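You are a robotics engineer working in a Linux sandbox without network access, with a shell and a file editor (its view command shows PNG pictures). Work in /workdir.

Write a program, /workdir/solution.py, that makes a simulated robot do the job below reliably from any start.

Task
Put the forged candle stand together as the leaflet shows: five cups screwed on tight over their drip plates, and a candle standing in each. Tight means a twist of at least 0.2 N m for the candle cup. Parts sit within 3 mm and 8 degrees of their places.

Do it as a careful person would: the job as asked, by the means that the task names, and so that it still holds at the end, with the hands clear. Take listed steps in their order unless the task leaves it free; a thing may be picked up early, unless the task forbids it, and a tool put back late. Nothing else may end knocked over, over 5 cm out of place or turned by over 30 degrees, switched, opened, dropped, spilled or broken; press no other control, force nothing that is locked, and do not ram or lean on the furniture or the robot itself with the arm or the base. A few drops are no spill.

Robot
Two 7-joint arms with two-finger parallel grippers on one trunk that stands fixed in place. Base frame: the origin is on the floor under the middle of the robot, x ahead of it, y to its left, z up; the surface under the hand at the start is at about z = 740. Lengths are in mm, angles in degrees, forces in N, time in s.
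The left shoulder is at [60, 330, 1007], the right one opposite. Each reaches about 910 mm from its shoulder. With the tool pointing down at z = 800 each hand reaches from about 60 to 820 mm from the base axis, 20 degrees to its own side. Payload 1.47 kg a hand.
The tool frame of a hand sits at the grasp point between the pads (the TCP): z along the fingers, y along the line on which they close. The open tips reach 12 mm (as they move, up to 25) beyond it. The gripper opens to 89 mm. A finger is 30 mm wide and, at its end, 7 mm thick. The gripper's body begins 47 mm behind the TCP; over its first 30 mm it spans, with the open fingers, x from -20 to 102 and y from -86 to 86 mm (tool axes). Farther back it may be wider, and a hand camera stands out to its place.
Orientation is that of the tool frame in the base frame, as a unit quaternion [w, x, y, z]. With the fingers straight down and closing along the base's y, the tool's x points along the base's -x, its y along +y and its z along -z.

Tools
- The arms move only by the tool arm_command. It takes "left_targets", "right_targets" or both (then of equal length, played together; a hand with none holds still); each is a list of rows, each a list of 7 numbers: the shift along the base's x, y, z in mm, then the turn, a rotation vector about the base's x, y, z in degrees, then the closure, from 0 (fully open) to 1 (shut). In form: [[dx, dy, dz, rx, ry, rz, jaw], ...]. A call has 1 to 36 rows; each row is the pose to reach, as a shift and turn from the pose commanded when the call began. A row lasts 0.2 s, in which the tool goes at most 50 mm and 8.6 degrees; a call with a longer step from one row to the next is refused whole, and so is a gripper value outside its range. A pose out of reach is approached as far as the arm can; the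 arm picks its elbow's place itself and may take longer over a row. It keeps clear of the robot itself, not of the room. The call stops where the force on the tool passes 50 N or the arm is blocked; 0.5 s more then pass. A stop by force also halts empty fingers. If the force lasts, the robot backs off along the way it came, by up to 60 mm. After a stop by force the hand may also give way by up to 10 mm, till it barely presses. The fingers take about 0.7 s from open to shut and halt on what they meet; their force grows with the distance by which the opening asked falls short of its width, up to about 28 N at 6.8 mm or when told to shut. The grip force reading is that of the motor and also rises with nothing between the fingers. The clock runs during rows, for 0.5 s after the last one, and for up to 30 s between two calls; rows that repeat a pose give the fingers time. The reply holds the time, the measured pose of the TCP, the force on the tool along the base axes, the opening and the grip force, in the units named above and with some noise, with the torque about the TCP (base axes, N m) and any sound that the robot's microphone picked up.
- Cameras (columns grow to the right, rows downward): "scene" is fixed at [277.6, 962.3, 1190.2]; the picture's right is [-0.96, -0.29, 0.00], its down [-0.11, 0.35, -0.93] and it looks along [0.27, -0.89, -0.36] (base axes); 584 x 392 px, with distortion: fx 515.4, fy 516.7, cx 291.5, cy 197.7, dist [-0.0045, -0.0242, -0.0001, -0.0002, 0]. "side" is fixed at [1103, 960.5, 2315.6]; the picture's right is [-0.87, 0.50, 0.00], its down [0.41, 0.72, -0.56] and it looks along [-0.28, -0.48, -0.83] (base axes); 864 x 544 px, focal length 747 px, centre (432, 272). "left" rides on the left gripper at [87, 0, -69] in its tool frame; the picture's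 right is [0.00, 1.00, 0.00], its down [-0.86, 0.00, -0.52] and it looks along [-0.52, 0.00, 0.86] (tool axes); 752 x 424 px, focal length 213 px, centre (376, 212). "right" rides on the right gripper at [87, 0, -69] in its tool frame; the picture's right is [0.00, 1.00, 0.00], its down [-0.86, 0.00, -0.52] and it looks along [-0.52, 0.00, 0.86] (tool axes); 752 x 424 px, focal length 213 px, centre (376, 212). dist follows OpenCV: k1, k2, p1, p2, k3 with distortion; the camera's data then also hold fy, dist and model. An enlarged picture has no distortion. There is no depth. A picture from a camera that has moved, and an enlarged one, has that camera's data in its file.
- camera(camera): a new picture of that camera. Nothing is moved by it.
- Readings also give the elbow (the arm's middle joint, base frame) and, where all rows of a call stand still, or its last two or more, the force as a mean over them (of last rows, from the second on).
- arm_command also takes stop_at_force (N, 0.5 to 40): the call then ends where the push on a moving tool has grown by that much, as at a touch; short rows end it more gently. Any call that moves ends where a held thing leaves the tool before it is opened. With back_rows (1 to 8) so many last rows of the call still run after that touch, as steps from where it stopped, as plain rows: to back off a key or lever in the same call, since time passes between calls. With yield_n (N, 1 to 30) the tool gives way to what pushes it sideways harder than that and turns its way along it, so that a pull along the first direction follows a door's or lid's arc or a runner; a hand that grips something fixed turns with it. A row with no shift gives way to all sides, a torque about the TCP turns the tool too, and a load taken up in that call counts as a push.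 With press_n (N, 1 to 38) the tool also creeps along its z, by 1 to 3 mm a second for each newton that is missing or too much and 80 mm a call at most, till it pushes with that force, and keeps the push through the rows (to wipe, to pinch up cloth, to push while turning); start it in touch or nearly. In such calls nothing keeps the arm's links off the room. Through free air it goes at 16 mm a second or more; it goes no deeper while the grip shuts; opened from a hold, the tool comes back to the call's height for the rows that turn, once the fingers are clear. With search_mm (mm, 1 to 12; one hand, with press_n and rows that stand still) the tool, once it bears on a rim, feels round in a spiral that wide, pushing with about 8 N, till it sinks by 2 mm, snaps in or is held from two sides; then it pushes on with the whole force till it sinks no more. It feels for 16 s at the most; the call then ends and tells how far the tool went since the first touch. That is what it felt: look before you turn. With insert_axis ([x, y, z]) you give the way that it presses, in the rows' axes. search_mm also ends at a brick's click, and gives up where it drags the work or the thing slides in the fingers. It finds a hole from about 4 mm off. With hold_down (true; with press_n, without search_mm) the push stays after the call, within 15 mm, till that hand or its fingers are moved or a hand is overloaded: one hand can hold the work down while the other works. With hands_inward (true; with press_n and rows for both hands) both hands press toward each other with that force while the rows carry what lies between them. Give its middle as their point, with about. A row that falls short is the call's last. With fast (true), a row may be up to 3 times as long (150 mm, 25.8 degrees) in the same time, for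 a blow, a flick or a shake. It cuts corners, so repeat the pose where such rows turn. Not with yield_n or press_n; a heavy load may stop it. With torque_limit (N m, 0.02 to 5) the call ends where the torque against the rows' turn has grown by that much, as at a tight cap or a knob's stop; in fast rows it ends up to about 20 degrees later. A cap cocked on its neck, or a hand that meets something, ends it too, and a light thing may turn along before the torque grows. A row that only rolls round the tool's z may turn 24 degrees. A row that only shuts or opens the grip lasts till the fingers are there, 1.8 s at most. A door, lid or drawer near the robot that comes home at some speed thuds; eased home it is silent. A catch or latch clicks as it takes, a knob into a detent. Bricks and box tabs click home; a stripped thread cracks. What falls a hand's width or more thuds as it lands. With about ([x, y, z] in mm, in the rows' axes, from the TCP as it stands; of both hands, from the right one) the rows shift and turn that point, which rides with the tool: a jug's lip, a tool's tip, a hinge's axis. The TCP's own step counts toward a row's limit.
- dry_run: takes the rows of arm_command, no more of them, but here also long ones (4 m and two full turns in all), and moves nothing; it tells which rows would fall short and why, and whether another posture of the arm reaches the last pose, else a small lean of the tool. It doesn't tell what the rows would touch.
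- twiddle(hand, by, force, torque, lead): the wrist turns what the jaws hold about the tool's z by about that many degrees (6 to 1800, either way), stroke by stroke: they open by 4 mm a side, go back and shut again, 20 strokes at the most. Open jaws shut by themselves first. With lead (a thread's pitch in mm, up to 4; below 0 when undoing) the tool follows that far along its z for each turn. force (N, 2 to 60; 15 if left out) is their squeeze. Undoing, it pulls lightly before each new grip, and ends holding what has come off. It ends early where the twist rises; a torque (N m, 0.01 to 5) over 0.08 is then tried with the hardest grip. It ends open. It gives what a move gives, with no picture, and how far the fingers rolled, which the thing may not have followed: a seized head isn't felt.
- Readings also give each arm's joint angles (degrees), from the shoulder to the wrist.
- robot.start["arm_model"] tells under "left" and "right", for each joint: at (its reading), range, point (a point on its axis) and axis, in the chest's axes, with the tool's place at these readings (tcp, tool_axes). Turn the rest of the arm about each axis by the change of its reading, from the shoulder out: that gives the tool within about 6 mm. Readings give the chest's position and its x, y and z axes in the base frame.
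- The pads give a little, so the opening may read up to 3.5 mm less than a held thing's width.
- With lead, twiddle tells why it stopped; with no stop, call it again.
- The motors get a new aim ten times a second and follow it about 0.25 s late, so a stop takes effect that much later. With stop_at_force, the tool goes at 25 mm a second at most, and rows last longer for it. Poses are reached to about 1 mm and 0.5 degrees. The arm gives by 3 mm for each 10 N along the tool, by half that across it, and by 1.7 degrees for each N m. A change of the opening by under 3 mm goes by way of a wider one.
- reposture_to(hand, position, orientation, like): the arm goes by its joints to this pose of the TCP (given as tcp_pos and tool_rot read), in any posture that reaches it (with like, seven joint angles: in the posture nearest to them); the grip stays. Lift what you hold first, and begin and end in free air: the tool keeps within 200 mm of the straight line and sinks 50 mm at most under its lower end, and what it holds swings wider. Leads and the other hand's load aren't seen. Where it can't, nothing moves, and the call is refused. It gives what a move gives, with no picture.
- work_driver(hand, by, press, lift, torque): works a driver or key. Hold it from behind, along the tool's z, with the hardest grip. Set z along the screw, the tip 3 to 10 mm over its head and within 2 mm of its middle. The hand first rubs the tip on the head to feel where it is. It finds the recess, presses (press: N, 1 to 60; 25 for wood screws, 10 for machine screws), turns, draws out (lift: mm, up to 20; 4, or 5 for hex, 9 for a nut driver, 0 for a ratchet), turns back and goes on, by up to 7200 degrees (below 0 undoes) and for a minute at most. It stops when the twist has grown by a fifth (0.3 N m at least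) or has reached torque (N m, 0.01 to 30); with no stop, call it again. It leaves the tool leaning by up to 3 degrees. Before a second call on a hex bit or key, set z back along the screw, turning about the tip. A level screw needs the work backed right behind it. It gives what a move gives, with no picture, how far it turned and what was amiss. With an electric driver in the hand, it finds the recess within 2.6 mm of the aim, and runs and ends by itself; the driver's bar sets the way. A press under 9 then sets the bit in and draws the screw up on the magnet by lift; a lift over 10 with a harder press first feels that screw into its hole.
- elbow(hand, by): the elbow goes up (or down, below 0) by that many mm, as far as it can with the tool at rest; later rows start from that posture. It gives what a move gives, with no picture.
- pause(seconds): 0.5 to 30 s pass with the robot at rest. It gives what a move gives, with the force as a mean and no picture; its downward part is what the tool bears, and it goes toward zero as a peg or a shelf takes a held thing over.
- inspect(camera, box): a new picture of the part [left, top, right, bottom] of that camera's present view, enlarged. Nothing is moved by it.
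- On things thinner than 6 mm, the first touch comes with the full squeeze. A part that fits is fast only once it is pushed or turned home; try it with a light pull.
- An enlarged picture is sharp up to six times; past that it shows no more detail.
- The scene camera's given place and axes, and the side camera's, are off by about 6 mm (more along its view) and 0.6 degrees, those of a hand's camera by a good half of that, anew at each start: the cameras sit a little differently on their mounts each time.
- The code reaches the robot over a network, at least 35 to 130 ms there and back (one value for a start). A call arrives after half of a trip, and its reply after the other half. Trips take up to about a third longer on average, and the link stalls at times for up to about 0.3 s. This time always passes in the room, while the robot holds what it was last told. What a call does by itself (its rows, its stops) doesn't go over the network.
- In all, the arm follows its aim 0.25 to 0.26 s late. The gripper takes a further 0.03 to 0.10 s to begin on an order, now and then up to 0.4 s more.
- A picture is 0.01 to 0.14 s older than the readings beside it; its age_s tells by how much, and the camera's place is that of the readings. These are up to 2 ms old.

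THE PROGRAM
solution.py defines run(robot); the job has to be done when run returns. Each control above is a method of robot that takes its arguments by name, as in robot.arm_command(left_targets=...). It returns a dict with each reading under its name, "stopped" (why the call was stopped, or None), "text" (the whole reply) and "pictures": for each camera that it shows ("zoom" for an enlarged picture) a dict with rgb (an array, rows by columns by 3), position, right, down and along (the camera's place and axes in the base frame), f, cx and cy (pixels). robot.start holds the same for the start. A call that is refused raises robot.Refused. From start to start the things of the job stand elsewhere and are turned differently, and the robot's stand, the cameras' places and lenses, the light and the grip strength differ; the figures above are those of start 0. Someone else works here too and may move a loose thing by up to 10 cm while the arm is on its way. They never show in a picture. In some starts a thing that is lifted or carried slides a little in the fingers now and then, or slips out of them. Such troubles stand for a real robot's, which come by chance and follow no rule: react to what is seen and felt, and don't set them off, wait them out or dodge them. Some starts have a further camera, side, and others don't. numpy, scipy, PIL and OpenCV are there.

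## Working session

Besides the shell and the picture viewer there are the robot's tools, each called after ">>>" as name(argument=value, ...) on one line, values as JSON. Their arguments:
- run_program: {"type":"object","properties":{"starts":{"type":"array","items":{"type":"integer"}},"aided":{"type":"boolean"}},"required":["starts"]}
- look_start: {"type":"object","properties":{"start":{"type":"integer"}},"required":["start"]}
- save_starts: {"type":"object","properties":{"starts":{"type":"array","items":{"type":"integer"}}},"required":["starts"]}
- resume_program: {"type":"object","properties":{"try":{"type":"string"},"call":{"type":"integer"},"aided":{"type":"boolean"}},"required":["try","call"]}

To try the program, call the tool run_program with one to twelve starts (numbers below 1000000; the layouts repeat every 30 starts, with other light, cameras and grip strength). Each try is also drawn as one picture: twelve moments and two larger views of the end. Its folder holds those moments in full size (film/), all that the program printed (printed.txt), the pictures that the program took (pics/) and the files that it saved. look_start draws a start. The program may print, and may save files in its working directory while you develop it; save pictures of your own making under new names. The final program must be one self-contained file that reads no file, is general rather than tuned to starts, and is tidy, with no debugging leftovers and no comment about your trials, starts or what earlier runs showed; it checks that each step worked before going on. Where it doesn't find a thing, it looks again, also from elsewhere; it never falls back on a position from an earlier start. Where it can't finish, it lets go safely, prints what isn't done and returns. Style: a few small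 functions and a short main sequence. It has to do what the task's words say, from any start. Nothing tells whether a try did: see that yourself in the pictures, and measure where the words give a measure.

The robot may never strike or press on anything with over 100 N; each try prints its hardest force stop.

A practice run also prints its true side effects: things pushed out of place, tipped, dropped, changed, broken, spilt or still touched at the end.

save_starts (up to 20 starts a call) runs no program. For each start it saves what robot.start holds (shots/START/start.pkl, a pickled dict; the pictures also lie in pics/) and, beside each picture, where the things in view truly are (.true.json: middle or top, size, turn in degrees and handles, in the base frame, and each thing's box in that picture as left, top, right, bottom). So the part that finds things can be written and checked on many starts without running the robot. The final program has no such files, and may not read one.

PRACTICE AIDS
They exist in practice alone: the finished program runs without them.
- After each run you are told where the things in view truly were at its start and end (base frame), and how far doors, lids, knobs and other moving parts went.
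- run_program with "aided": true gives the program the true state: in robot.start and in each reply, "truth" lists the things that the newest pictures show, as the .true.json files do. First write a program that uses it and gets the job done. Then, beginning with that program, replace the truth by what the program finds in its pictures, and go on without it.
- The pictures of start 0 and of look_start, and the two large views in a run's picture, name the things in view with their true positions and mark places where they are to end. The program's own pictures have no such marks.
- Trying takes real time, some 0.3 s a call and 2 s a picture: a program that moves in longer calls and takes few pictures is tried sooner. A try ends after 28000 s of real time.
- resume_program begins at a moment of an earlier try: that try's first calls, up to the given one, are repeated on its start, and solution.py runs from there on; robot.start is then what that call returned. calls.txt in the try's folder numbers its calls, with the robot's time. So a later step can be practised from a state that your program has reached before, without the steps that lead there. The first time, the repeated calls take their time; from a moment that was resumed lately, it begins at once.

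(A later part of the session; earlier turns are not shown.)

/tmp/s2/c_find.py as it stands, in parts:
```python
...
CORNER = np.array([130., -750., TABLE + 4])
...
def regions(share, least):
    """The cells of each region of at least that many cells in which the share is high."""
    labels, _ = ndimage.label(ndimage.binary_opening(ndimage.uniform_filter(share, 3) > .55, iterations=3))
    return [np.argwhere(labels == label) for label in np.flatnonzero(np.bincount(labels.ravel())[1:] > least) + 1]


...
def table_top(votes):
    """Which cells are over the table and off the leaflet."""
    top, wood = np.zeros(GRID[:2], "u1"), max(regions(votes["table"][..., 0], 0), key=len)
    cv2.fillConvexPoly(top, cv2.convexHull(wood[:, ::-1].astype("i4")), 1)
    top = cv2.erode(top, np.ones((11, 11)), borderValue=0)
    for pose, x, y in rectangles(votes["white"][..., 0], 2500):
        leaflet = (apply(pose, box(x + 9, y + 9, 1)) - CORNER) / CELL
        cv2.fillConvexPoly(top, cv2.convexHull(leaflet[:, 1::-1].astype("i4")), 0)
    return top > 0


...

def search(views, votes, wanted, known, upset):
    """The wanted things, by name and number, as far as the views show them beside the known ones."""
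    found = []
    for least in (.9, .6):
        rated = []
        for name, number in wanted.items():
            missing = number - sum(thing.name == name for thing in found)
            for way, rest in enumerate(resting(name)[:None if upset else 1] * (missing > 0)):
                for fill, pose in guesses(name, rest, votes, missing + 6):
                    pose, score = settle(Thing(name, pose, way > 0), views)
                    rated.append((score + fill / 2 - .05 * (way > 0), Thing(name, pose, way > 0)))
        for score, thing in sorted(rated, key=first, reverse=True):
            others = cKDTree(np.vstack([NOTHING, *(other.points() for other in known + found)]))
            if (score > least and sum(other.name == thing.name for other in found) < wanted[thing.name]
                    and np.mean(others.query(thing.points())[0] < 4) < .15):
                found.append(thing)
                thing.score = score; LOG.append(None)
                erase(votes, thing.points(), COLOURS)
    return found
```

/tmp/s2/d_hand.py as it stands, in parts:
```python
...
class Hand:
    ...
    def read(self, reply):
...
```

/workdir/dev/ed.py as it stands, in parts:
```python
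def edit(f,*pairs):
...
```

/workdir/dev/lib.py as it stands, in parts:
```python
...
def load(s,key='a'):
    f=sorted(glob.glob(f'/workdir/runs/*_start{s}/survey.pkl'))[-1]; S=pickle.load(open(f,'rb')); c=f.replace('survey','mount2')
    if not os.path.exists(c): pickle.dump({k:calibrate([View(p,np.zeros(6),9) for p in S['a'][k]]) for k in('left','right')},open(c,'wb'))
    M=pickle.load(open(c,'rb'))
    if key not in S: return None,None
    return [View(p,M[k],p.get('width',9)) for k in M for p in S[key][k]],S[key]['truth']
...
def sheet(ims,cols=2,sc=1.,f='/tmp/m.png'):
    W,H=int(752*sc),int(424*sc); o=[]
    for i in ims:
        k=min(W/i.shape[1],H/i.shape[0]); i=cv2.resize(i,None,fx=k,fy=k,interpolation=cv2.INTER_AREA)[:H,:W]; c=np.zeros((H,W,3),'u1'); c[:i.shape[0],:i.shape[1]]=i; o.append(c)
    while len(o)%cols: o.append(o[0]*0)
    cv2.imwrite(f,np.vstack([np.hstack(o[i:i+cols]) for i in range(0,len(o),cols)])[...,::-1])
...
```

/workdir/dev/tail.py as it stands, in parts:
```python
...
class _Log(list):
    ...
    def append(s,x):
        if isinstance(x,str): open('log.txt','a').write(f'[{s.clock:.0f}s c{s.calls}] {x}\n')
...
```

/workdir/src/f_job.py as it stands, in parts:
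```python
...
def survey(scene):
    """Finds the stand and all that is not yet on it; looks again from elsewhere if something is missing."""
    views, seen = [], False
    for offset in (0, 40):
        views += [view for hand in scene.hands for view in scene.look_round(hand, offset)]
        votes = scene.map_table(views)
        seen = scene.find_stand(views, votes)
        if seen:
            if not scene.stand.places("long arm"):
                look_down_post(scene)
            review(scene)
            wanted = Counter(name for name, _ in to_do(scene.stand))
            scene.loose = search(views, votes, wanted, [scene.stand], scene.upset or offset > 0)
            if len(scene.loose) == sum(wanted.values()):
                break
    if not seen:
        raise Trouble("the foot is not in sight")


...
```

```bash
cd /workdir; cat src/e_scene.py | tail -n +331; cat dev/stress2.py; cat dev/final.sh
```

```text
    aside = max(11, thing.kind.height / 3)
    options = [(abs(tilt) / 3, grasps(thing, tilt)) for tilt in TILTS]
    options.append((20, [tool @ shift(x) for tool in grasps(thing, 0) for x in (aside, -aside)]))
    return [(fee + cost, hand, hold) for fee, tools in options
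            for cost, hand, hold in ranked(scene, thing, tools, points)]


def park(scene, thing):
    """Moves the thing to a free spot, and stands it up as far as one move can; tells whether a hand could."""
    if upturned(thing):
        return turn_over(scene, thing)
    plan = plan_landing(scene, thing, holds(scene, thing, scene.points(thing)))
    if plan:
        pick_up(scene, thing, plan)
        put_down(scene, plan.hand, plan.goal)
    return plan is not None


def across(giver, hold):
    """The other hand's pose, in the giver's tool axes, for taking the plate that it holds from the open side."""
    plate = KINDS["plate"]
    point = apply(hold, (0, 0, plate.grip + fingertip(plate.width) - plate.depth))
    return shift(*point) @ spin(y=heading(hold[2::-2, 2])) @ spin(x=180) @ spin(z=90 * giver.sign)


def turn_over(scene, plate):
    """Turns an upturned plate by passing it from hand to hand; tells whether a hand could take it."""
    points = scene.points(plate)
    options = [option for tilt in (15, -15, 25) for option in ranked(scene, plate, grasps(plate, tilt), points)]
    if not options:                         # only a corner of the fingertips gets low enough
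        return False
    _, giver, hold = min(options, key=first)
    taker = next(hand for hand in scene.hands if hand is not giver)
    meetings = [aim(spot, -90 * giver.sign, 90) @ spin(z=-45 * giver.sign)
                for spot in np.mgrid[450:651:50, 0:1, 920:1101:60].reshape(3, -1).T]
    pick_up(scene, plate, Plan(giver, hold, None))
    scene.travel(giver, min(meetings, key=lambda tool: tool[2, 3] / 10 + effort(giver, tool, 70, points, 0)
                            + effort(taker, tool @ across(giver, hold), 70, points, 0)))
    if check_hold(giver, giver.look(plate.points())) > 15:
        raise Trouble("the plate has moved in the fingers")
    tool = giver.pose @ across(giver, giver.hold)
    scene.travel(taker, backed(tool))
    taker.grip(plate.kind.width + 18)
    close_on(taker, plate, np.linalg.inv(tool) @ plate.pose, tool)
    let_go(giver, 80)
    set_aside(scene, taker)
    return True


def free_hands(scene):
    """Sets down what a hand still holds, and takes both hands to rest."""
    for hand in scene.hands:
        rise = 40
        if hand.held and np.linalg.norm((hand.held.pose - scene.stand.pose)[:2, 3]) < 20:
            rise = max(rise, TABLE + 225 - hand.held.points()[:, 2].min())
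        if not hand.rests():
            rise = rise if scene.stand else max(1040 - hand.pose[2, 3], 0)
            hand.move(hand.drawn_in(shift(z=rise) @ hand.pose if hand.held else backed(hand.pose, rise)), pace=15)
    for hand in scene.hands:
        if hand.held:
            if hand.wound:
                scene.retire(hand)
            set_aside(scene, hand)
    for hand in scene.hands:
        scene.retire(hand)


# ---------------------------------------------------------------- sliding

LEVEL = np.array([1, 1, 0, 0, 0, 1])
# What it costs to have such a thing in the way of a slide. Those under 1000 can be set aside.
FEES = {"fixture": 3000, "foot": 3000, "plate": 1500, "candle": 1500, "long arm": 300, "short arm": 300}


def glide(start, end, pace):
    step = step_between(start, end)
    count = int(max(np.linalg.norm(step[:3]), 2.5 * abs(step[5])) / pace) + 1
    return [nudged(start, step * part, start[:3, 3]) for part in np.arange(1, count + 1) / count]


def plan_slide(scene, thing, options, ends, claim):
    """The cheapest slide to one of the ends (cost, pose): its plan, the area it needs and the things in that area.

    The claim, in the thing's own axes, is an area round its end in which nothing else should stand.
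    """
    others = [other for other in (scene.stand, *scene.loose) if other is not thing]
    plots = [thinned(points * (1, 1, 0), 5) for points in (scene.fixed, *(other.points() for other in others))]
    owner = np.repeat(np.arange(len(plots)), [len(plot) for plot in plots])
    fees = np.array([FEES["fixture"], *(FEES.get(other.name, 100) for other in others)])
    outline, plots, rated = thinned(thing.outline * (1, 1, 0), 12), np.vstack(plots), []
    for cost, end in ends:
        swept = np.vstack([apply(pose, outline) for pose in glide(thing.pose, end, 20)]) * (1, 1, 0)
        area = np.r_[swept, apply(end, claim) * (1, 1, 0)]
        close = cKDTree(area).query(plots, distance_upper_bound=14)[0] < 14
        close[owner == 0] = cKDTree(swept).query(plots[owner == 0], distance_upper_bound=10)[0] < 10
        hit = np.unique(owner[close])
        rated.append((cost + fees[hit].sum(), end, area, [others[index - 1] for index in hit if fees[index] < 1000]))
    grips = sorted(((tilt + cost, hand, hold) for tilt, tools in options
                    for cost, hand, hold in ranked(scene, thing, tools, scene.points(thing))), key=first)
    for _, end, area, blockers in sorted(rated, key=first)[:60]:
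        points, way = scene.points(thing, *blockers), glide(thing.pose, end, 60)[::-1]
        for _, hand, hold in grips:
            if all(effort(hand, pose @ np.linalg.inv(hold), 30, points, 0) < np.inf for pose in way):
                return Plan(hand, hold, end), area, blockers
    return None, None, None


def slide(scene, thing, options, ends, claim):
    """Clears the way, then draws the thing over the table; tells whether a hand could."""
    plan, area, blockers = plan_slide(scene, thing, options, ends, claim)
    if not plan:
        return False
    hand, reserved = plan.hand, scene.reserved
    scene.reserved = np.r_[reserved, area]
    while blockers:
        moved = next((blocker for blocker in blockers if park(scene, blocker)), None)
        if not moved:
            raise Trouble(f"the {blockers[0].name} is in the way of the {thing.name}")
        blockers.remove(moved)
    scene.reserved = reserved
    take(scene, hand, thing, plan.hold)
    start = thing.pose
    try:
        hand.move(*(pose @ np.linalg.inv(hand.hold) for pose in glide(start, plan.goal, 10)))
    finally:
        thing.pose = nudged(start, step_between(start, thing.pose) * LEVEL, start[:3, 3])
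        let_go(hand)
    sight(scene, hand, thing, (12, 12, 0, 0, 0, 12 * (thing.name in SEATS)))
    return True


def awkwardness(scene, spot):
    """How much harder than need be it is for both hands to work on a stand at this spot."""
    far = max(np.linalg.norm(spot - hand.shoulder[:2]) for hand in scene.hands)
    return max(far - 520, 0) + abs(spot[0] - 450) / 4 if far < 560 and spot[0] > 375 else np.inf


def bring_foot_in(scene):
    """Slides the foot to where both hands can work straight down on all five seats."""
    foot = scene.stand
    spots = np.mgrid[-170:171:10, -170:171:10, 0:1].reshape(3, -1).T
    under_arms = (abs(spots[:, :2]).min(1) < 55) & (np.hypot(spots[:, 0] / 170, spots[:, 1] / 140) < 1)
    claim = spots[(np.linalg.norm(spots, axis=1) < 100) | under_arms]
    ends = [(awkwardness(scene, spot) + abs(turn), shift(*spot, TABLE) @ spin(z=heading(foot.pose[:, 0]) + turn))
            for spot in np.mgrid[380:520:20, -140:141:20].reshape(2, -1).T for turn in (0, 30, -30, 60, -60)
            if awkwardness(scene, spot) < np.inf]
    options = [(-tilt / 2, [backed(aim(apply(foot.pose, (0, 0, foot.kind.height - 50 / np.cos(np.radians(tilt)))),
                                       heading(foot.pose[:, 0]) + yaw, tilt), 10) for yaw in range(0, 360, 90)])
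               for tilt in (55, 45)]        # held any higher, it would tip
    if not slide(scene, foot, options, ends, claim):
        raise Trouble("no hand can slide the foot within reach")
    look_down_post(scene)
    scene.reserved = apply(foot.pose, claim)


def bring_arm_in(scene, arm):
    """Slides an arm by one of its seats until a hand can take it by the hub."""
    span, rise = SEATS[arm.name]
    options = [(tilt, [pinch(apply(arm.pose, (x, 0, rise - 2)), yaw, tilt, 24, 10) for yaw in range(0, 360, 15)])
               for x in (span, -span) for tilt in TILTS[:6]]
    ends = []
    for x, y, turn in np.mgrid[-210:1:30, -120:121:30, -60:61:20].reshape(3, -1).T:
        moved = Thing(arm.name, nudged(arm.pose, np.array([x, y, 0, 0, 0, turn]), arm.pose[:3, 3]), arm.fallen)
        if any(hand.reaches(shift(15, 0, 40) @ tool) for hand in scene.hands
               for tilt in (0, 25, 35) for tool in grasps(moved, tilt)):
            ends.append((np.hypot(x, y) / 2 + abs(turn), moved.pose))
    return slide(scene, arm, options, ends, np.mgrid[-20:21:10, -50:51:10, 0:1].reshape(3, -1).T)


# ---------------------------------------------------------------- making room

def free_ways(scene, thing):
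    """The ways along which the thing is free to slide, first those that give it the most room."""
    body, points, rated = thinned(thing.points(), 6), scene.points(thing), []
    others, plots = cKDTree(points), cKDTree(points[:, :2])
    for yaw, length in product(range(0, 360, 15), (40, 80)):
        way = apply(spin(z=yaw), (length, 0, 0))
        contacts = [np.sum(others.query(body + part * way, distance_upper_bound=7)[0] < 7)
                    for part in np.linspace(0, 1, 6)]
        end = body.mean(0)[:2] + way[:2]
        if max(contacts) <= 1.2 * contacts[0] and np.linalg.norm(scene.spots - end, axis=1).min() < 20 and end[0] < 800:
            rated.append((-plots.query((body + way)[:, :2])[0].clip(0, 90).mean(), way))
    return [way for _, way in sorted(rated, key=first)]


def pushers(along):
    """Poses for pushing that way with the shut fingers' lowest edge at the origin, and how high their front edge is."""
    tips = np.array([(x, y, fingertip(0)) for x in (-15.5, 15.5) for y in (-7, 7)])
    slants = [*(spin(y=tilt) for tilt in (0, 25, 45, -33)), *(spin(x=roll) for roll in (24, -24, 45, -45))]
    for yaw, slant in product(range(0, 360, 30), slants):
        tool = aim((0, 0, 0), heading(along) + yaw) @ slant
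        corners = apply(tool, tips)
        ahead, height = corners @ along, corners[:, 2] - corners[:, 2].min()
        lowest = corners[height < 1].mean(0)
        front = np.argmax(ahead - height / 10)
        yield shift(*-lowest - (ahead[front] - lowest @ along) * along) @ tool, height[front]


def plan_shove(scene, thing, way):
    """The hand that can best push the thing along the way, and its first and last pose, or None."""
    body, along, middle = thing.points(), unit(way), thing.points().mean(0)
    near = around(scene.points(thing), shift(*middle))
    ahead, in_line = (body - middle) @ along, abs(np.cross(body - middle, along)[:, 2]) < 15
    for height in TABLE + np.array([2, 11, 19]):
        met, rated = in_line & (abs(body[:, 2] - height - 6) < 4), []
        rear = np.r_[middle[:2], height] + ahead[met].min(initial=0) * along
        tools = [tool for tool, edge in pushers(along) if height + edge < body[:, 2].max() - 1]     # others ride up
        for tool, hand in product(tools, scene.hands) if met.any() else ():
            start, end = (shift(*point) @ tool for point in (rear - 12 * along, rear + way))
            cost = (180 - lean(tool)) / 3 + effort(hand, start, 0, np.r_[near, body], 30)
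            for pose in glide(start, end, 25) if cost < np.inf else ():
                cost += effort(hand, pose, 0, near, 30) / 4
            if cost < np.inf:
                rated.append((cost, hand, start, end))
        for _, hand, start, end in sorted(rated, key=first)[:3]:
            if hand.route(backed(start), scene.points())[0] > -15:
                return hand, start, end
    return None


def shove(scene, thing):
    """Pushes the thing with shut fingers to where a hand can take it, or at least where it has more room."""
    for hand in scene.hands:
        scene.retire(hand)
        hand.grip(0)
    points = scene.points(thing)
    for enough, way in product((True, False), free_ways(scene, thing)):
        moved = Thing(thing.name, shift(*way) @ thing.pose, True)
        plan = enough == bool(holds(scene, moved, points)) and plan_shove(scene, thing, way)
        if plan:
            hand, start, end = plan
            LOG.append(f"shove {thing.name} by {way} from {start[:3, 3]} tilt {180 - lean(start):.0f}")
            scene.travel(hand, backed(start))
            if not hand.move(start, touch=5):
                hand.move(end, touch=8)
            hand.move(backed(hand.pose), pace=20)
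            return


def make_room(scene, stuck):
    """Moves a neighbour that keeps the hands from the thing; tells whether there was one."""
    others = [other for other in scene.loose if 0 < np.linalg.norm((other.pose - stuck.pose)[:3, 3]) < 160]
    return not holds(scene, stuck, scene.points(stuck)) and any(
        holds(scene, stuck, scene.points(stuck, other)) and park(scene, other) for other in others)

_rng=np.random.default_rng(int(_time.time()*1000)%2**31+_os.getpid()); _lower=lower
_when={('cup',int(_rng.integers(2,5))),('candle',int(_rng.integers(0,3))),('candle',4)}; _drops=[]
def lower(sc,h,place):
    key=h.held.name,len(sc.stand.places(h.held.name))
    if key not in _when: return _lower(sc,h,place)
    _when.discard(key); _drops.append(key); pts=sc.points(h.held); tree=cKDTree(pts); opts=[]
    for _ in range(60):
        at=apply(sc.stand.pose@spin(z=45+90*_rng.integers(4)+_rng.uniform(-12,12)),(_rng.uniform(100,135),0,0))
        if at[0]<340: continue
        yaw=_rng.uniform(0,360)
        for z in range(40,330,15):
            tool=aim(at+(0,0,z),yaw); own=apply(tool@h.hold,h.held.outline)
            if own[:,2].min()>TABLE+25 and tree.query(own)[0].min()>10 and effort(h,tool,55,pts,30)<np.inf: opts.append((z,tool)); break
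        if len(opts)>=4: break
    sc.travel(h,min(opts,key=first)[1]); sc.pending=None
    rows=[[0,0,0,0,0,0,max(1-(h.width+25)/89,0)]]*4
    h.read(h.robot.arm_command(**{h.side+'_targets':rows})); LOG.append(f'DROP {key} at {h.pose[:3,3]}')
    h.read(h.robot.arm_command(**{h.side+'_targets':[[0,0,30,0,0,0,rows[0][6]],[0,0,30,0,0,0,1.]]}))
    h.send([np.zeros(6)])
_fh=free_hands; _fails=[]
def free_hands(sc):
    _fails.append((len(sc.stand.parts) if sc.stand else 0,len(_drops)))
    if _fails.count(_fails[-1])>5: raise _GiveUp
    return _fh(sc)
class _GiveUp(BaseException): pass
_wd=withdraw
def withdraw(sc):
    if not to_do(sc.stand):
        for h in sc.hands: sc.retire(h); h.grip(0)
        fake=Thing('cup',shift(900,0,TABLE)); ways=[w[1] for w in free_ways(sc,fake,sc.stand)]
        for i in _rng.permutation(len(ways)):
            plan=plan_shove(sc,sc.stand,ways[i])
            if plan:
                hand,start,end=plan; LOG.append(f'TEST shove from {sc.stand.pose[:3,3]} by {ways[i]} z axis {start[:3,2]*10} y axis {start[:3,1]*10}')
                sc.travel(hand,backed(start))
                if not hand.move(start,touch=5): LOG.append(f'TEST stopped {hand.move(end,touch=30)} F {hand.force} miss {step_between(end,hand.pose)}')
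                hand.move(backed(hand.pose),pace=20); break
    _wd(sc)
def experiment(robot):
    try: _run(robot)
    except _GiveUp: print('given up')
cd /workdir; cat src/[a-y]_*.py | grep -v "LOG.append" > ${1:-solution.py}; python3 -m py_compile ${1:-solution.py}
```

```bash
cd /workdir; cat dev/lib.py | head -40; python3 - <<'E'
import pickle,numpy as np
d={}
for f in ('/tmp/tab0.pkl','/tmp/tab1.pkl'): d.update(pickle.load(open(f,'rb')))
print(len(d)); k=list(d)[0]; print(k,type(d[k]),getattr(d[k],'shape',None))
E
```

```text
import glob,pickle,os,sys,time; sys.path.insert(0,"/workdir/dev")
exec(''.join(open(f).read() for f in sorted(glob.glob('/workdir/src/[a-y]_*.py'))))
np.set_printoptions(suppress=True,precision=2,linewidth=200)
NAMES={'candle stand foot':'foot','twisted sleeve':'sleeve','long scrolled arm':'long arm','short scrolled arm':'short arm','brass collar':'collar','bright spindle':'spindle','drip plate':'plate','candle':'candle'}
def load(s,key='a'):
    f=sorted(glob.glob(f'/workdir/runs/*_start{s}/survey.pkl'))[-1]; S=pickle.load(open(f,'rb')); c=f.replace('survey','mount2')
    if not os.path.exists(c): pickle.dump({k:calibrate([View(p,np.zeros(6),9) for p in S['a'][k]]) for k in('left','right')},open(c,'wb'))
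    M=pickle.load(open(c,'rb'))
    if key not in S: return None,None
    return [View(p,M[k],p.get('width',9)) for k in M for p in S[key][k]],S[key]['truth']
def draw(v,edges,pose,blockers=np.zeros((0,3)),im=None,col=(0,255,0)):
    if im is None: im=(255*(v.rgb/255.)**.7).astype('u1')
    for u in v.pixel(visible(edges,pose,v,blockers)[0]): cv2.circle(im,tuple((u*8).round().astype(int).tolist()),7,col,-1,cv2.LINE_AA,3)
    return im
def sheet(ims,cols=2,sc=1.,f='/tmp/m.png'):
    W,H=int(752*sc),int(424*sc); o=[]
    for i in ims:
        k=min(W/i.shape[1],H/i.shape[0]); i=cv2.resize(i,None,fx=k,fy=k,interpolation=cv2.INTER_AREA)[:H,:W]; c=np.zeros((H,W,3),'u1'); c[:i.shape[0],:i.shape[1]]=i; o.append(c)
    while len(o)%cols: o.append(o[0]*0)
    cv2.imwrite(f,np.vstack([np.hstack(o[i:i+cols]) for i in range(0,len(o),cols)])[...,::-1])
LOG=[]
def getfit(run,n):
    who,edges,pose,d,spread,blockers,kw,p,sc,truth=pickle.load(open(glob.glob(f'/workdir/runs/{run}')[0]+f'/fits/{n:03d}.pkl','rb'))
    v=View.__new__(View); v.__dict__=dict(d,rgb=cv2.imdecode(d['rgb'],1)); return edges.astype(float),pose,v,spread,blockers,kw,p,sc,truth
def getviews(f):
    out=[]
    for d in pickle.load(open(f,'rb')): v=View.__new__(View); v.__dict__=d; out.append(v)
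    return out
def rectify(v,pose,R,k,g=.7):
    y,x=np.mgrid[R:-R:-1/k,-R:R:1/k]; return cv2.remap((255*(v.rgb/255.)**g).astype('u1'),v.pixel(apply(pose,np.dstack([x,y,0*x]))),None,2)
class _Fake:
    start=pickle.load(open('/workdir/shots/0/start.pkl','rb'))
def getscene(run,c=None):
    fs=sorted(glob.glob(f'/workdir/runs/{run}/state_*.pkl'),key=lambda f:int(f.split('_')[-1][:-4]))
    f=[g for g in fs if c is None or int(g.split('_')[-1][:-4])<=c][-1]; d=pickle.load(open(f,'rb')); sc=Scene(_Fake)
    sc.stand=Thing('foot',d['stand'][0]); sc.stand.load(d['stand'][1]); sc.loose=[Thing(*a) for a in d['loose']]
    sc.fixed,sc.spots,sc.reserved,sc.pending=d['fixed'],d['spots'],d['reserved'],d.get('pending')
    for h in sc.hands: h.pose=h.rest
    return sc
def topview(sc,extra=(),k=.9):
170
039_start39/views_203.pkl <class 'numpy.ndarray'> (340, 530)
```

```bash
cd /workdir; cat > dev/t_tab2.py <<'E'
exec(open('/workdir/dev/lib.py').read())
d={}
for f in ('/tmp/tab0.pkl','/tmp/tab1.pkl'): d.update(pickle.load(open(f,'rb')))
def new(share):
    wood=max(regions(share,0),key=len)
    rows=[wood[wood[:,0]==row,1] for row in np.unique(wood[:,0])]
    low,high=np.percentile([r.min() for r in rows],30),np.percentile([r.max() for r in rows],70)
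    return wood,wood[(wood[:,1]>=low)&(wood[:,1]<=high)]
ims=[];R=[]
for k,s in d.items():
    a,b=new(s/255.)
    ext=lambda w:(w.min(0)*3+CORNER[:2]).tolist()+(w.max(0)*3+CORNER[:2]).tolist()
    R.append(ext(a)+ext(b))
    if abs(ext(a)[1]-ext(b)[1])>20 or abs(ext(a)[3]-ext(b)[3])>20:
        print(k,ext(a),ext(b))
        im=np.dstack([s]*3).astype('u1').copy()
        cv2.polylines(im,[cv2.convexHull(a[:,::-1].astype('i4'))],True,(255,0,0),2);cv2.polylines(im,[cv2.convexHull(b[:,::-1].astype('i4'))],True,(0,255,0),2)
        ims.append(im)
R=np.array(R);print(np.percentile(R,[0,5,50,95,100],axis=0))
sheet(ims[:20],4,.5)
E
python3 dev/t_tab2.py
```

```text
045_start86/views_427.pkl [184.0, -669.0, 1096.0, 747.0] [184.0, -648.0, 1096.0, 747.0]
046_start63/views_631.pkl [184.0, -750.0, 1120.0, 837.0] [184.0, -549.0, 1117.0, 837.0]
046_start81/views_385.pkl [184.0, -666.0, 1096.0, 747.0] [184.0, -645.0, 1096.0, 747.0]
046_start81/views_454.pkl [184.0, -666.0, 1096.0, 747.0] [184.0, -645.0, 1096.0, 747.0]
049_start63/views_463.pkl [184.0, -750.0, 1120.0, 837.0] [184.0, -549.0, 1120.0, 837.0]
049_start64/views_372.pkl [184.0, -750.0, 1096.0, 798.0] [184.0, -597.0, 1096.0, 798.0]
049_start64/views_474.pkl [184.0, -750.0, 1099.0, 798.0] [184.0, -597.0, 1096.0, 798.0]
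049_start65/views_358.pkl [181.0, -666.0, 1093.0, 747.0] [181.0, -645.0, 1093.0, 747.0]
049_start65/views_538.pkl [181.0, -669.0, 1096.0, 747.0] [181.0, -645.0, 1096.0, 747.0]
049_start65/views_698.pkl [181.0, -669.0, 1096.0, 747.0] [181.0, -645.0, 1096.0, 747.0]
049_start66/views_610.pkl [184.0, -666.0, 1096.0, 747.0] [184.0, -645.0, 1096.0, 747.0]
049_start67/views_557.pkl [181.0, -669.0, 1096.0, 747.0] [181.0, -645.0, 1096.0, 747.0]
042_start67/views_39.pkl [181.0, -669.0, 1096.0, 768.0] [181.0, -645.0, 1096.0, 747.0]
049_start63/views_509.pkl [184.0, -750.0, 1120.0, 837.0] [184.0, -552.0, 1120.0, 837.0]
049_start63/views_638.pkl [184.0, -720.0, 1120.0, 837.0] [184.0, -549.0, 1120.0, 837.0]
049_start64/views_583.pkl [181.0, -747.0, 1120.0, 798.0] [181.0, -597.0, 1111.0, 798.0]
049_start65/views_642.pkl [181.0, -669.0, 1096.0, 747.0] [181.0, -645.0, 1096.0, 747.0]
049_start67/views_363.pkl [181.0, -666.0, 1093.0, 750.0] [181.0, -645.0, 1093.0, 747.0]
049_start67/views_433.pkl [181.0, -669.0, 1096.0, 747.0] [181.0, -645.0, 1096.0, 747.0]
049_start67/views_654.pkl [181.0, -669.0, 1096.0, 747.0] [181.0, -645.0, 1096.0, 747.0]
[[ 181.   -750.   1093.    648.    181.   -747.   1093.    645.  ]
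 [ 181.   -748.65 1093.    696.    181.   -696.   1093.    696.  ]
 [ 184.   -654.   1096.    747.    184.   -645.   1096.    747.  ]
 [ 232.   -549.   1144.    837.    232.   -546.   1144.    837.  ]
 [ 235.   -501.   1147.    837.    235.   -498.   1147.    837.  ]]
```

View /tmp/m.png

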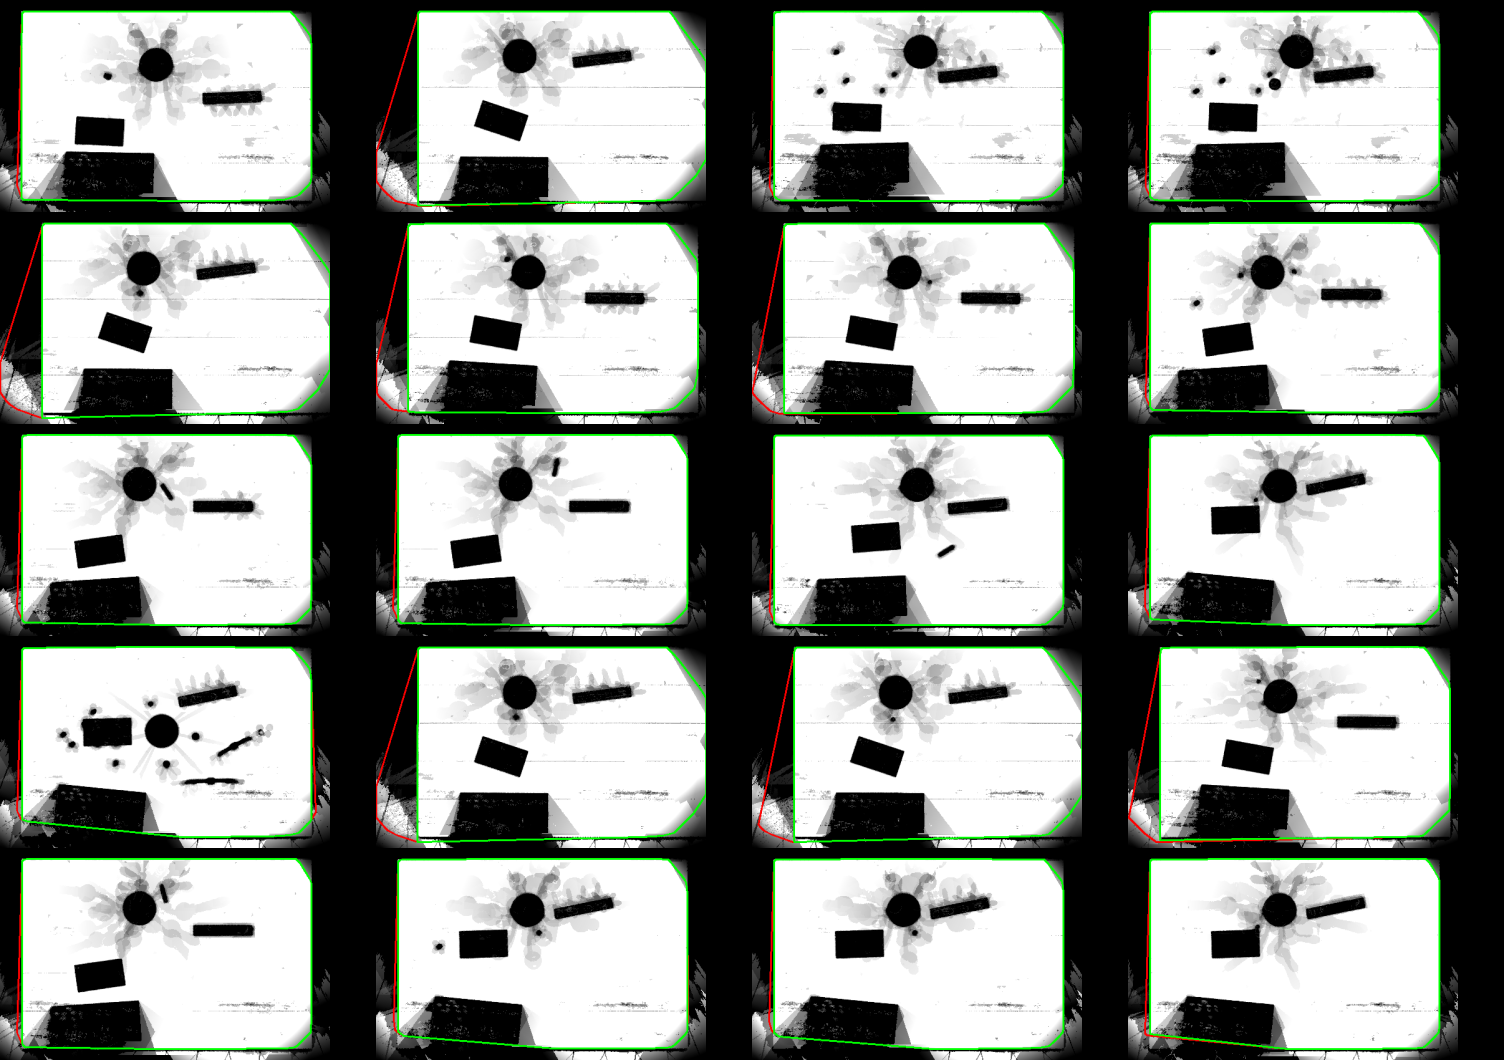

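```bash
cd /workdir; cat > dev/t_tab3.py <<'E'
exec(open('/workdir/dev/lib.py').read())
d={}
for f in ('/tmp/tab0.pkl','/tmp/tab1.pkl'): d.update(pickle.load(open(f,'rb')))
R=[]
for k,s in d.items():
    wood=max(regions(s/255.,0),key=len)
    rows=[wood[wood[:,0]==row,1] for row in np.unique(wood[:,0])]
    low,high=np.percentile([r.min() for r in rows],30),np.percentile([r.max() for r in rows],70)
    depth=np.bincount(wood[:,1])[wood[:,1]]
    w=wood[depth>depth.max()/2]
    R.append((w[:,1].min()-low,w[:,1].max()-high))
R=np.array(R);print(np.percentile(R,[0,5,50,95,100],axis=0))
E
python3 dev/t_tab3.py; grep -n "score" dev/tail.py | head
```

```text
[[ 0.  -3. ]
 [ 0.  -2. ]
 [ 0.   0. ]
 [ 1.   0. ]
 [ 2.6  0. ]]
67:    F=_search(views,votes,wanted,known,upset); low=sorted(F,key=lambda t:t.score-t.fallen)[:max(2,sum(t.fallen for t in F))]
68:    LOG.append(f'found {len(F)} of {sum(wanted.values())} lacking {dict(wanted-Counter(t.name for t in F))} lowest '+'; '.join(f'{t.name} {t.pose[:3,3].round().astype(int)} {lean(t.pose):.0f} {t.score:.2f}'+'*'*t.fallen for t in low)); return F
```

```bash
cd /workdir; python3 - <<'E'
import sys; sys.path.insert(0,'dev')
from ed import edit
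edit('src/c_find.py',
('''    cv2.fillConvexPoly(top, cv2.convexHull(wood[:, ::-1].astype("i4")), 1)
''','''    depth = np.bincount(wood[:, 1])[wood[:, 1]]         # a patch of like colour beside the table is not as deep
    cv2.fillConvexPoly(top, cv2.convexHull(wood[depth > depth.max() / 2, ::-1].astype("i4")), 1)
'''),
('def search(views, votes, wanted, known, upset):','def search(views, votes, wanted, known, upset, faintest):'),
('    for least in (.9, .6):','    for least in (.9, faintest):'))
edit('src/f_job.py',
('    for offset in (0, 40):\n        views +=','    for offset, faintest in ((0, .72), (40, .6)):\n        views +='),
('scene.upset or offset > 0)','scene.upset or offset > 0, faintest)'))
E
sed -n 60,72p dev/tail.py; grep -h "found" runs/04[69]*/printed.txt | grep -o " [01]\.[0-9][0-9]\*\?" | sort | uniq -c | head -20; grep -n "search(" dev/*.py | cut -c1-150
```

```text
    for h in sc.hands: h.read(r)
    return sc
_vote=vote
def vote(views):
    _pickle.dump([dict(v.__dict__,fields={},truth=getattr(LOG,'truth',None)) for v in views],open(f'views_{LOG.calls}.pkl','wb')); return _vote(views)
_search=search
def search(views,votes,wanted,known,upset):
    F=_search(views,votes,wanted,known,upset); low=sorted(F,key=lambda t:t.score-t.fallen)[:max(2,sum(t.fallen for t in F))]
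    LOG.append(f'found {len(F)} of {sum(wanted.values())} lacking {dict(wanted-Counter(t.name for t in F))} lowest '+'; '.join(f'{t.name} {t.pose[:3,3].round().astype(int)} {lean(t.pose):.0f} {t.score:.2f}'+'*'*t.fallen for t in low)); return F
_run=run
def run(robot):
    _os.makedirs('fits',exist_ok=True)
    try: globals().get('experiment',_run)(_Robot(robot))
dev/fk.py:13:            m=re.search(r'c(\d+)\] (\w+) n=(\d+).*q=\[([^]]*)\]',l)
dev/sum.py:9:        m=re.search(r'fit#(\d+) (\w+) (-?[\d.]+)',l)
dev/sum.py:10:        if re.search(r'\] (mount|take) ',l): last=l.split('] ')[1].split()[1]
dev/sum.py:12:        m=re.search(r'lower (.*): entry ([\d.]+) end (\S+) left (\S+)',l)
dev/sum.py:14:        m=re.search(r'found (\d+) of (\d+)',l)
dev/sum.py:18:        m=re.search(r'twiddle.*rolled: (\S+)',l)
dev/t_search.py:8:    F=[st]+search(V,votes,Counter(n for n,_ in to_do(st)),[st],len(os.environ.get('U',''))); t=time.time()-t
dev/t_views.py:7:    sc.loose=F=search(V,votes,want,[sc.stand],True)
dev/tail.py:66:def search(views,votes,wanted,known,upset):
dev/tail.py:67:    F=_search(views,votes,wanted,known,upset); low=sorted(F,key=lambda t:t.score-t.fallen)[:max(2,sum(t.fallen for t in F))]
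```

```bash
cd /workdir; cat dev/t_chain.py; cat src/d_hand.py
```

```text
"""kinematic recovery chains: seed N near|way names..."""
exec(open('/workdir/dev/lib.py').read().replace("/workdir/src/",os.environ.get('SRC','/workdir/src/')) if (os:=__import__('os')) else 0)
import re
rng=np.random.default_rng(int(sys.argv[1])); N=int(sys.argv[2]); mode=sys.argv[3]; only=sys.argv[4:]
states=[]
for f in sorted(glob.glob('/workdir/runs/039_*/log.txt')+glob.glob('/workdir/runs/04[015]*/log.txt')):
    for c,n in re.findall(r' c(\d+)\] mount (\w+(?: arm)?)',open(f).read()):
        if not only or n in only: states.append((f.split('/')[-2],int(c),n))
class Got(Exception): pass
def _tr(s,h,g):
    h.pose=h.rest; h.width=9
    if not h.held and h.route(g,s.points())[0]<-18: h.goal=g; OUT.append('NOROUTE'); raise Trouble('route')
    h.pose=g
Scene.travel=_tr
def pick_up(sc,t,plan):
    sc.travel(plan.hand,backed(t.pose@np.linalg.inv(plan.hold))); plan.hand.pose=plan.hand.rest
    sc.loose.remove(t); plan.hand.held,plan.hand.hold=t,plan.hold
def let_go(h,d=0): h.held=None; h.pose=h.rest
def check_hold(h,v): return 0
Hand.look=lambda s,p=None:None
Hand.move=lambda s,*a,**k:False
Hand.grip=lambda s,w:setattr(s,"width",w)
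Scene.retire=lambda s,h:setattr(h,"pose",h.rest)
_pd=put_down
def put_down(sc,h,g): OUT.append(('' if h.held.name==name else h.held.name+':')+('up' if unrest(h.held.name,g)<100 else 'move')); _pd(sc,h,g)
_ps=plan_shove
def plan_shove(sc,t,way):
    p=_ps(sc,t,way)
    if p: OUT.append('shove:'+t.name); MOVE.append((t,way))
    return p
def bring_arm_in(sc,a): OUT.append('slide'); raise Got
res=Counter(); bad=[]; T0=time.time()
for i in range(N):
    run,c,name=states[rng.integers(len(states))]; sc=getscene(run,c); ts=[t for t in sc.loose if t.name==name]
    if not ts: continue
    t=ts[rng.integers(len(ts))]; sc.loose=[u for u in sc.loose if u is t or u.name!=name]
    todo=[s for s in to_do(sc.stand) if s[0]==name]; sc.stand.load(sc.stand.parts+todo[:-1])
    tree=cKDTree(sc.points(t)); a,b=t.pose[:2,3],sc.stand.pose[:2,3]
    rest=turned_over(name,0 if name=='plate' else 90 if name=='candle' or rng.random()<.8 else 0)
    while True:
        xy=a+(b-a)*rng.uniform(0,1.1)+rng.normal(0,70,2) if mode=='way' else b+rng.normal(0,110,2)
        t.pose=shift(*xy)@spin(z=rng.uniform(0,360))@rest; t.fallen=True; P=t.points()
        if xy[0]>215 and tree.query(P)[0].min()>3.5 and np.linalg.norm(P[:,:2]-b,axis=1).min()>78 and cKDTree(sc.fixed[:,:2]).query(P[:,:2])[0].min()>3.5: break
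    if os.environ.get('ONLY') and str(i) not in os.environ['ONLY'].split(','): continue
    t0=time.time(); OUT=[]; ok=False
    for setback in range(4):
        MOVE=[]; n=len(OUT)
        try: fetch(sc,name,todo[-1][1]); ok=True; break
        except Got: ok=True; break
        except Trouble as e:
            if str(e)=='route':
                for h in sc.hands: h.mishaps+=[h.goal]
            else:
                for u,way in MOVE: u.pose=shift(*way)@u.pose
            for h in sc.hands: h.pose=h.rest
            if len(OUT)==n: break
            OUT.append('|')
    res[name,ok,any('shove' in o for o in OUT)]+=1
    if not ok or len(OUT)>2: print(i,run,name,xy.round(),'rel',(xy-b).round(),'OK' if ok else 'FAIL',*OUT,f'{time.time()-t0:.0f}s',flush=True)
    if not ok: bad.append(topview(sc,[P])[200:,150:1000])
    if time.time()-T0>500: break
print(i+1,sorted(res.items()))
if bad: sheet(bad[:9],3,.66,f'/tmp/m{sys.argv[1]}.png')


# ---------------------------------------------------------------- the hands

UPPER_ARM, FOREARM, WRIST, FLANGE, REACH = 297.7, 351.2, 76, 246.8, 640
MARGINS = np.array([2, 3, 6, 2, 3, 6, 3, 8, 10, 8, 8])


class Hand:
    """An arm with its gripper and camera. It may hold a thing, whose pose in tool axes is then hold."""

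    def __init__(self, robot, side):
        self.robot, self.side, self.sign = robot, side, 1 if side == "left" else -1
        self.shoulder = np.array([60., 330 * self.sign, 1007])
        self.rest = aim((300, 580 * self.sign, 1060), 50 * self.sign)
        self.lens = robot.start["pictures"][side]
        self.mount, self.bias, self.lag = np.zeros((3, 6))
        self.held, self.hold, self.jaw, self.wound = None, None, 0., False
        self.goal, self.mishaps = self.rest, []
        self.read(robot.start)

    def read(self, reply):
        self.reading = shift(*reply[f"{self.side}_tcp_pos"])
        self.reading[:3, :3] = Rotation.from_quat(np.roll(reply[f"{self.side}_tool_rot"], -1)).as_matrix()
        self.pose = nudged(self.reading, self.bias, self.reading[:3, 3])
        self.width, self.force = reply[f"{self.side}_grip_width"], np.array(reply[f"{self.side}_contact_force"])
        joints = reply[f"{self.side}_joint angles"]
        self.roll = self.sign * joints[6]
        self.wound |= joints[5] < 0 or max(abs(joints[0]), abs(joints[2])) > 120      # out of the working posture
        if self.held:
            self.held.pose = self.pose @ self.hold
        return reply

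    def call(self, tool, **arguments):
        try:
            reply = self.read(getattr(self.robot, tool)(**arguments))
        except self.robot.Refused as refusal:
            raise Trouble(f"the {self.side} hand refused: {refusal}")
        if self.held and (self.width < self.held.kind.width / 2 or "left the tool" in str(reply["stopped"])):
            name, self.held = self.held.name, None
            raise Trouble(f"the {name} left the fingers")
        if "leant on" in reply["text"]:
            raise Trouble(f"the {self.side} arm has met something")
        return reply

    def send(self, steps, **options):
        rows = [[*map(float, step), self.jaw] for step in steps]
        return self.call("arm_command", **{f"{self.side}_targets": rows}, **options)["stopped"]

    def grip(self, width):
        self.jaw = float(1 - width / 89)
        self.send([np.zeros(6)])

    def look(self, points=None):
        """A picture, enlarged round the points if there are any. It also tells where the tool truly is."""
        if points is None:
            picture = self.robot.camera(camera=self.side)["pictures"][self.side]
        else:
            rays = apply(np.linalg.inv(self.pose @ CAMERA), points)
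            uv = rays[:, :2] / rays[:, 2:].clip(20) * self.lens["f"] + (self.lens["cx"], self.lens["cy"])
            size = np.array(self.lens["rgb"].shape[1::-1])
            half = np.clip(max((np.ptp(uv, axis=0) + 30) / size), 1 / 5, 1) * size / 2
            middle = np.clip((uv.min(0) + uv.max(0)) / 2, half, size - half)
            box = np.r_[middle - half, middle + half].astype(int).tolist()
            picture = self.robot.inspect(camera=self.side, box=box)["pictures"]["zoom"]
        view = View(picture, self.mount, self.width)
        self.bias, self.pose = step_between(self.reading, view.tool), view.tool
        return view

    def wrist(self, pose, elbow):
        """Where the wrist is for this pose of the tool: beside the flange, toward the elbow."""
        flange = backed(pose, FLANGE)[:3, 3]
        return flange + WRIST * unit(np.cross(np.cross(pose[:3, 2], elbow - flange), pose[:3, 2]))

    def span(self, pose):
        """The way from the shoulder to the wrist."""
        return self.wrist(pose, self.shoulder) - self.shoulder

    def elbows(self, pose):
        """Places that the arm may choose for its elbow: raised, or swung out the more, the more the tool leans."""
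        way, span = unit(self.span(pose)), np.linalg.norm(self.span(pose))
        along = (span ** 2 + UPPER_ARM ** 2 - FOREARM ** 2) / 2 / span
        swing = np.radians(30 + .9 * (180 - lean(pose))) * np.array([[-1], [0], [1]])
        out = np.cos(swing) * unit(UP - way * way[2]) + np.sin(swing) * unit(np.cross(UP, way))
        return self.shoulder + along * way + np.sqrt(max(UPPER_ARM ** 2 - along ** 2, 0)) * out

    def twist(self, pose):
        """How far the camera is turned from facing away from the shoulder, and the bearing of that way."""
        bearing = heading(backed(pose, FLANGE)[:3, 3] - self.shoulder)
        return wrap(heading(pose[:3, 1]) + 90 - bearing), bearing

    def reaches(self, pose):
        span, (x, y) = self.span(pose), backed(pose, FLANGE)[:2, 3]
        return (180 < np.linalg.norm(span) < REACH and np.linalg.norm(span[:2]) > 130
                and abs(self.twist(pose)[0]) < 135 and x > np.clip(330 - self.sign * y, 120, 230))

    def drawn_in(self, pose):
        """The pose moved toward the shoulder as far as the arm needs."""
        for _ in range(6):
            back = -self.span(pose)
            if back @ back <= REACH ** 2:
                break
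            pose = shift(*(back - REACH * unit(back))[:2]) @ pose
        return pose

    def room(self, pose, width, points):
        """The space, beyond a margin, between the arm at this pose and the points or the table."""
        boxes, local = gripper(width), apply(np.linalg.inv(pose), points)
        local = local[np.all(abs(local - (25, 0, -130)) < (125, 125, 195), 1)]
        outside = np.maximum(boxes[:, :1] - local, local - boxes[:, 1:]).clip(0)
        gaps = np.linalg.norm(outside, axis=2).min(1, initial=40)
        floor = (boxes * pose[2, :3]).min(1).sum(1) + pose[2, 3] - TABLE + 30 * (MARGINS < 4)
        room = (np.minimum(gaps, floor) - MARGINS).min()
        flange, elbows = backed(pose, FLANGE)[:3, 3], self.elbows(pose)
        wrists = self.wrist(pose, elbows)
        room = min(room, flange[2] - WRIST * np.hypot(*pose[:2, 2]) - 60 - TABLE)      # the wrist may hang below
        points = points[points[:, 2] > min(flange[2], *wrists[:, 2], *elbows[:, 2]) - 90]
        for a, b in (*zip(wrists, elbows), *product(wrists, [flange])) if len(points) else ():
            part = np.clip((points - a) @ (b - a) / ((b - a) @ (b - a)), 0, 1)
            offsets = (points - a - part[:, None] * (b - a)) * (.75, .75, 1)    # the links are wider than deep
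            room = min(room, np.linalg.norm(offsets, axis=1).min() - 60)
        return room

    def trace(self, corners, pace):
        """Evenly spaced poses through the corners, turning the way that keeps the wrist within its range."""
        poses = []
        for a, b in zip(corners, corners[1:]):
            swing = sum(self.twist(b)) - sum(self.twist(a))
            rest = step_between(a, spin(z=-swing) @ b)[3:]
            way = b[:3, 3] - a[:3, 3]
            count = int(max(np.linalg.norm(way) / pace, np.hypot(swing, np.linalg.norm(rest)) / 7.5)) + 1
            for part in np.arange(1, count + 1) / count:
                pose = spin(z=part * swing) @ spin(*part * rest) @ a
                pose[:3, 3] = a[:3, 3] + part * way
                poses.append(self.drawn_in(pose))
        return poses

    def move(self, *corners, pace=35, touch=None):
        """Goes through the corners. With touch it ends at that force, and tells whether it did."""
        poses = self.trace([self.pose, *corners], pace)
        for index in range(0, len(poses), 22):
            start, some = nudged(self.pose, -self.lag, self.pose[:3, 3]), poses[index:index + 22]
            options = {"stop_at_force": touch} if touch else {}
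            stopped = self.send([step_between(start, pose) for pose in some], **options)
            miss = step_between(some[-1], self.pose)
            self.lag = .7 * miss * (not stopped and abs(miss).max() < 3)
            self.wound |= not stopped and abs(miss).max() > 12
            if stopped and touch and "as much as was asked" in stopped:
                return True
            if stopped and abs(miss).max() > 4:
                raise Trouble(stopped)
        return False

    def ease(self, height, pace):
        """Goes straight up or down to the height, giving way to the sides; tells whether it got there."""
        for _ in range(4):
            way = np.clip(height - self.pose[2, 3], -36 * pace, 36 * pace)
            count = int(np.ceil(abs(way) / pace - .01))
            if abs(way) < 2.5 or self.send(np.outer(np.arange(1, count + 1) / count, (0, 0, way, 0, 0, 0)),
                                           yield_n=1 + (pace > 1), stop_at_force=12):
                break
        return abs(height - self.pose[2, 3]) < 4

    def route(self, goal, points):
        """The corners of a low way to the goal that is clear of the points, and the room on it."""
        tree, ways = cKDTree(points), []
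        load = apply(self.hold, thinned(self.held.outline, 10)) if self.held else NOTHING
        lowest = min(self.pose[2, 3], goal[2, 3])
        for out, height in product((0, 90), np.arange(lowest, 1200, 30)):   # from under something, it backs out first
            start, end = backed(self.pose, out), backed(goal, out)
            corners = [self.drawn_in(shift(z=max(height - pose[2, 3], 0)) @ pose) for pose in (start, end)]
            corners = [start, *corners, end, goal] if out else [*corners, goal]
            poses = self.trace([self.pose, *corners], 25)
            rooms = np.array([min(self.room(pose, self.width, points), 30,
                                  tree.query(apply(pose, load), distance_upper_bound=35)[0].min(initial=35) - 5,
                                  apply(pose, load)[:, 2].min(initial=2000) - TABLE) for pose in poses])
            ends = cKDTree([self.pose[:3, 3], goal[:3, 3]]).query([pose[:3, 3] for pose in poses])[0]
            ways.append((np.min(rooms - np.minimum(ends / 3, 22)) - out / 30, corners))
            if ways[-1][0] > 0:
                break
        return max(ways, key=first)

    def travel(self, goal, points, gently=False):
        self.goal = goal
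        room, corners = self.route(goal, points)
        if room < -18:
            raise Trouble(f"no clear way for the {self.side} hand")
        if self.move(*corners, touch=6 * gently):
            raise Trouble(f"the {self.side} hand met something on its way")
        if abs(step_between(self.drawn_in(goal), self.pose)).max() > 12:
            raise Trouble(f"the {self.side} hand falls short")

    def roll_back(self):
        """Rolls the upright tool until the last joint is in mid range."""
        self.send([(0, 0, 0, 0, 0, -self.roll * part) for part in np.arange(1, 10) / 9])

    def rests(self):
        return np.linalg.norm(self.pose[:3, 3] - self.rest[:3, 3]) < 20

    def unwind(self, pose):
        """Takes up the working posture, elbow raised and wrist in mid range, at the pose."""
        twist, bearing = self.twist(pose)
        self.call("reposture_to", hand=self.side, position=pose[:3, 3].tolist(),
                  orientation=np.roll(Rotation.from_matrix(pose[:3, :3]).as_quat(), 1).tolist(),
                  like=[-self.sign * float(bearing), 0, 0, 115, 0, 60, self.sign * float(twist)])
        self.lag, self.wound = np.zeros(6), False
```

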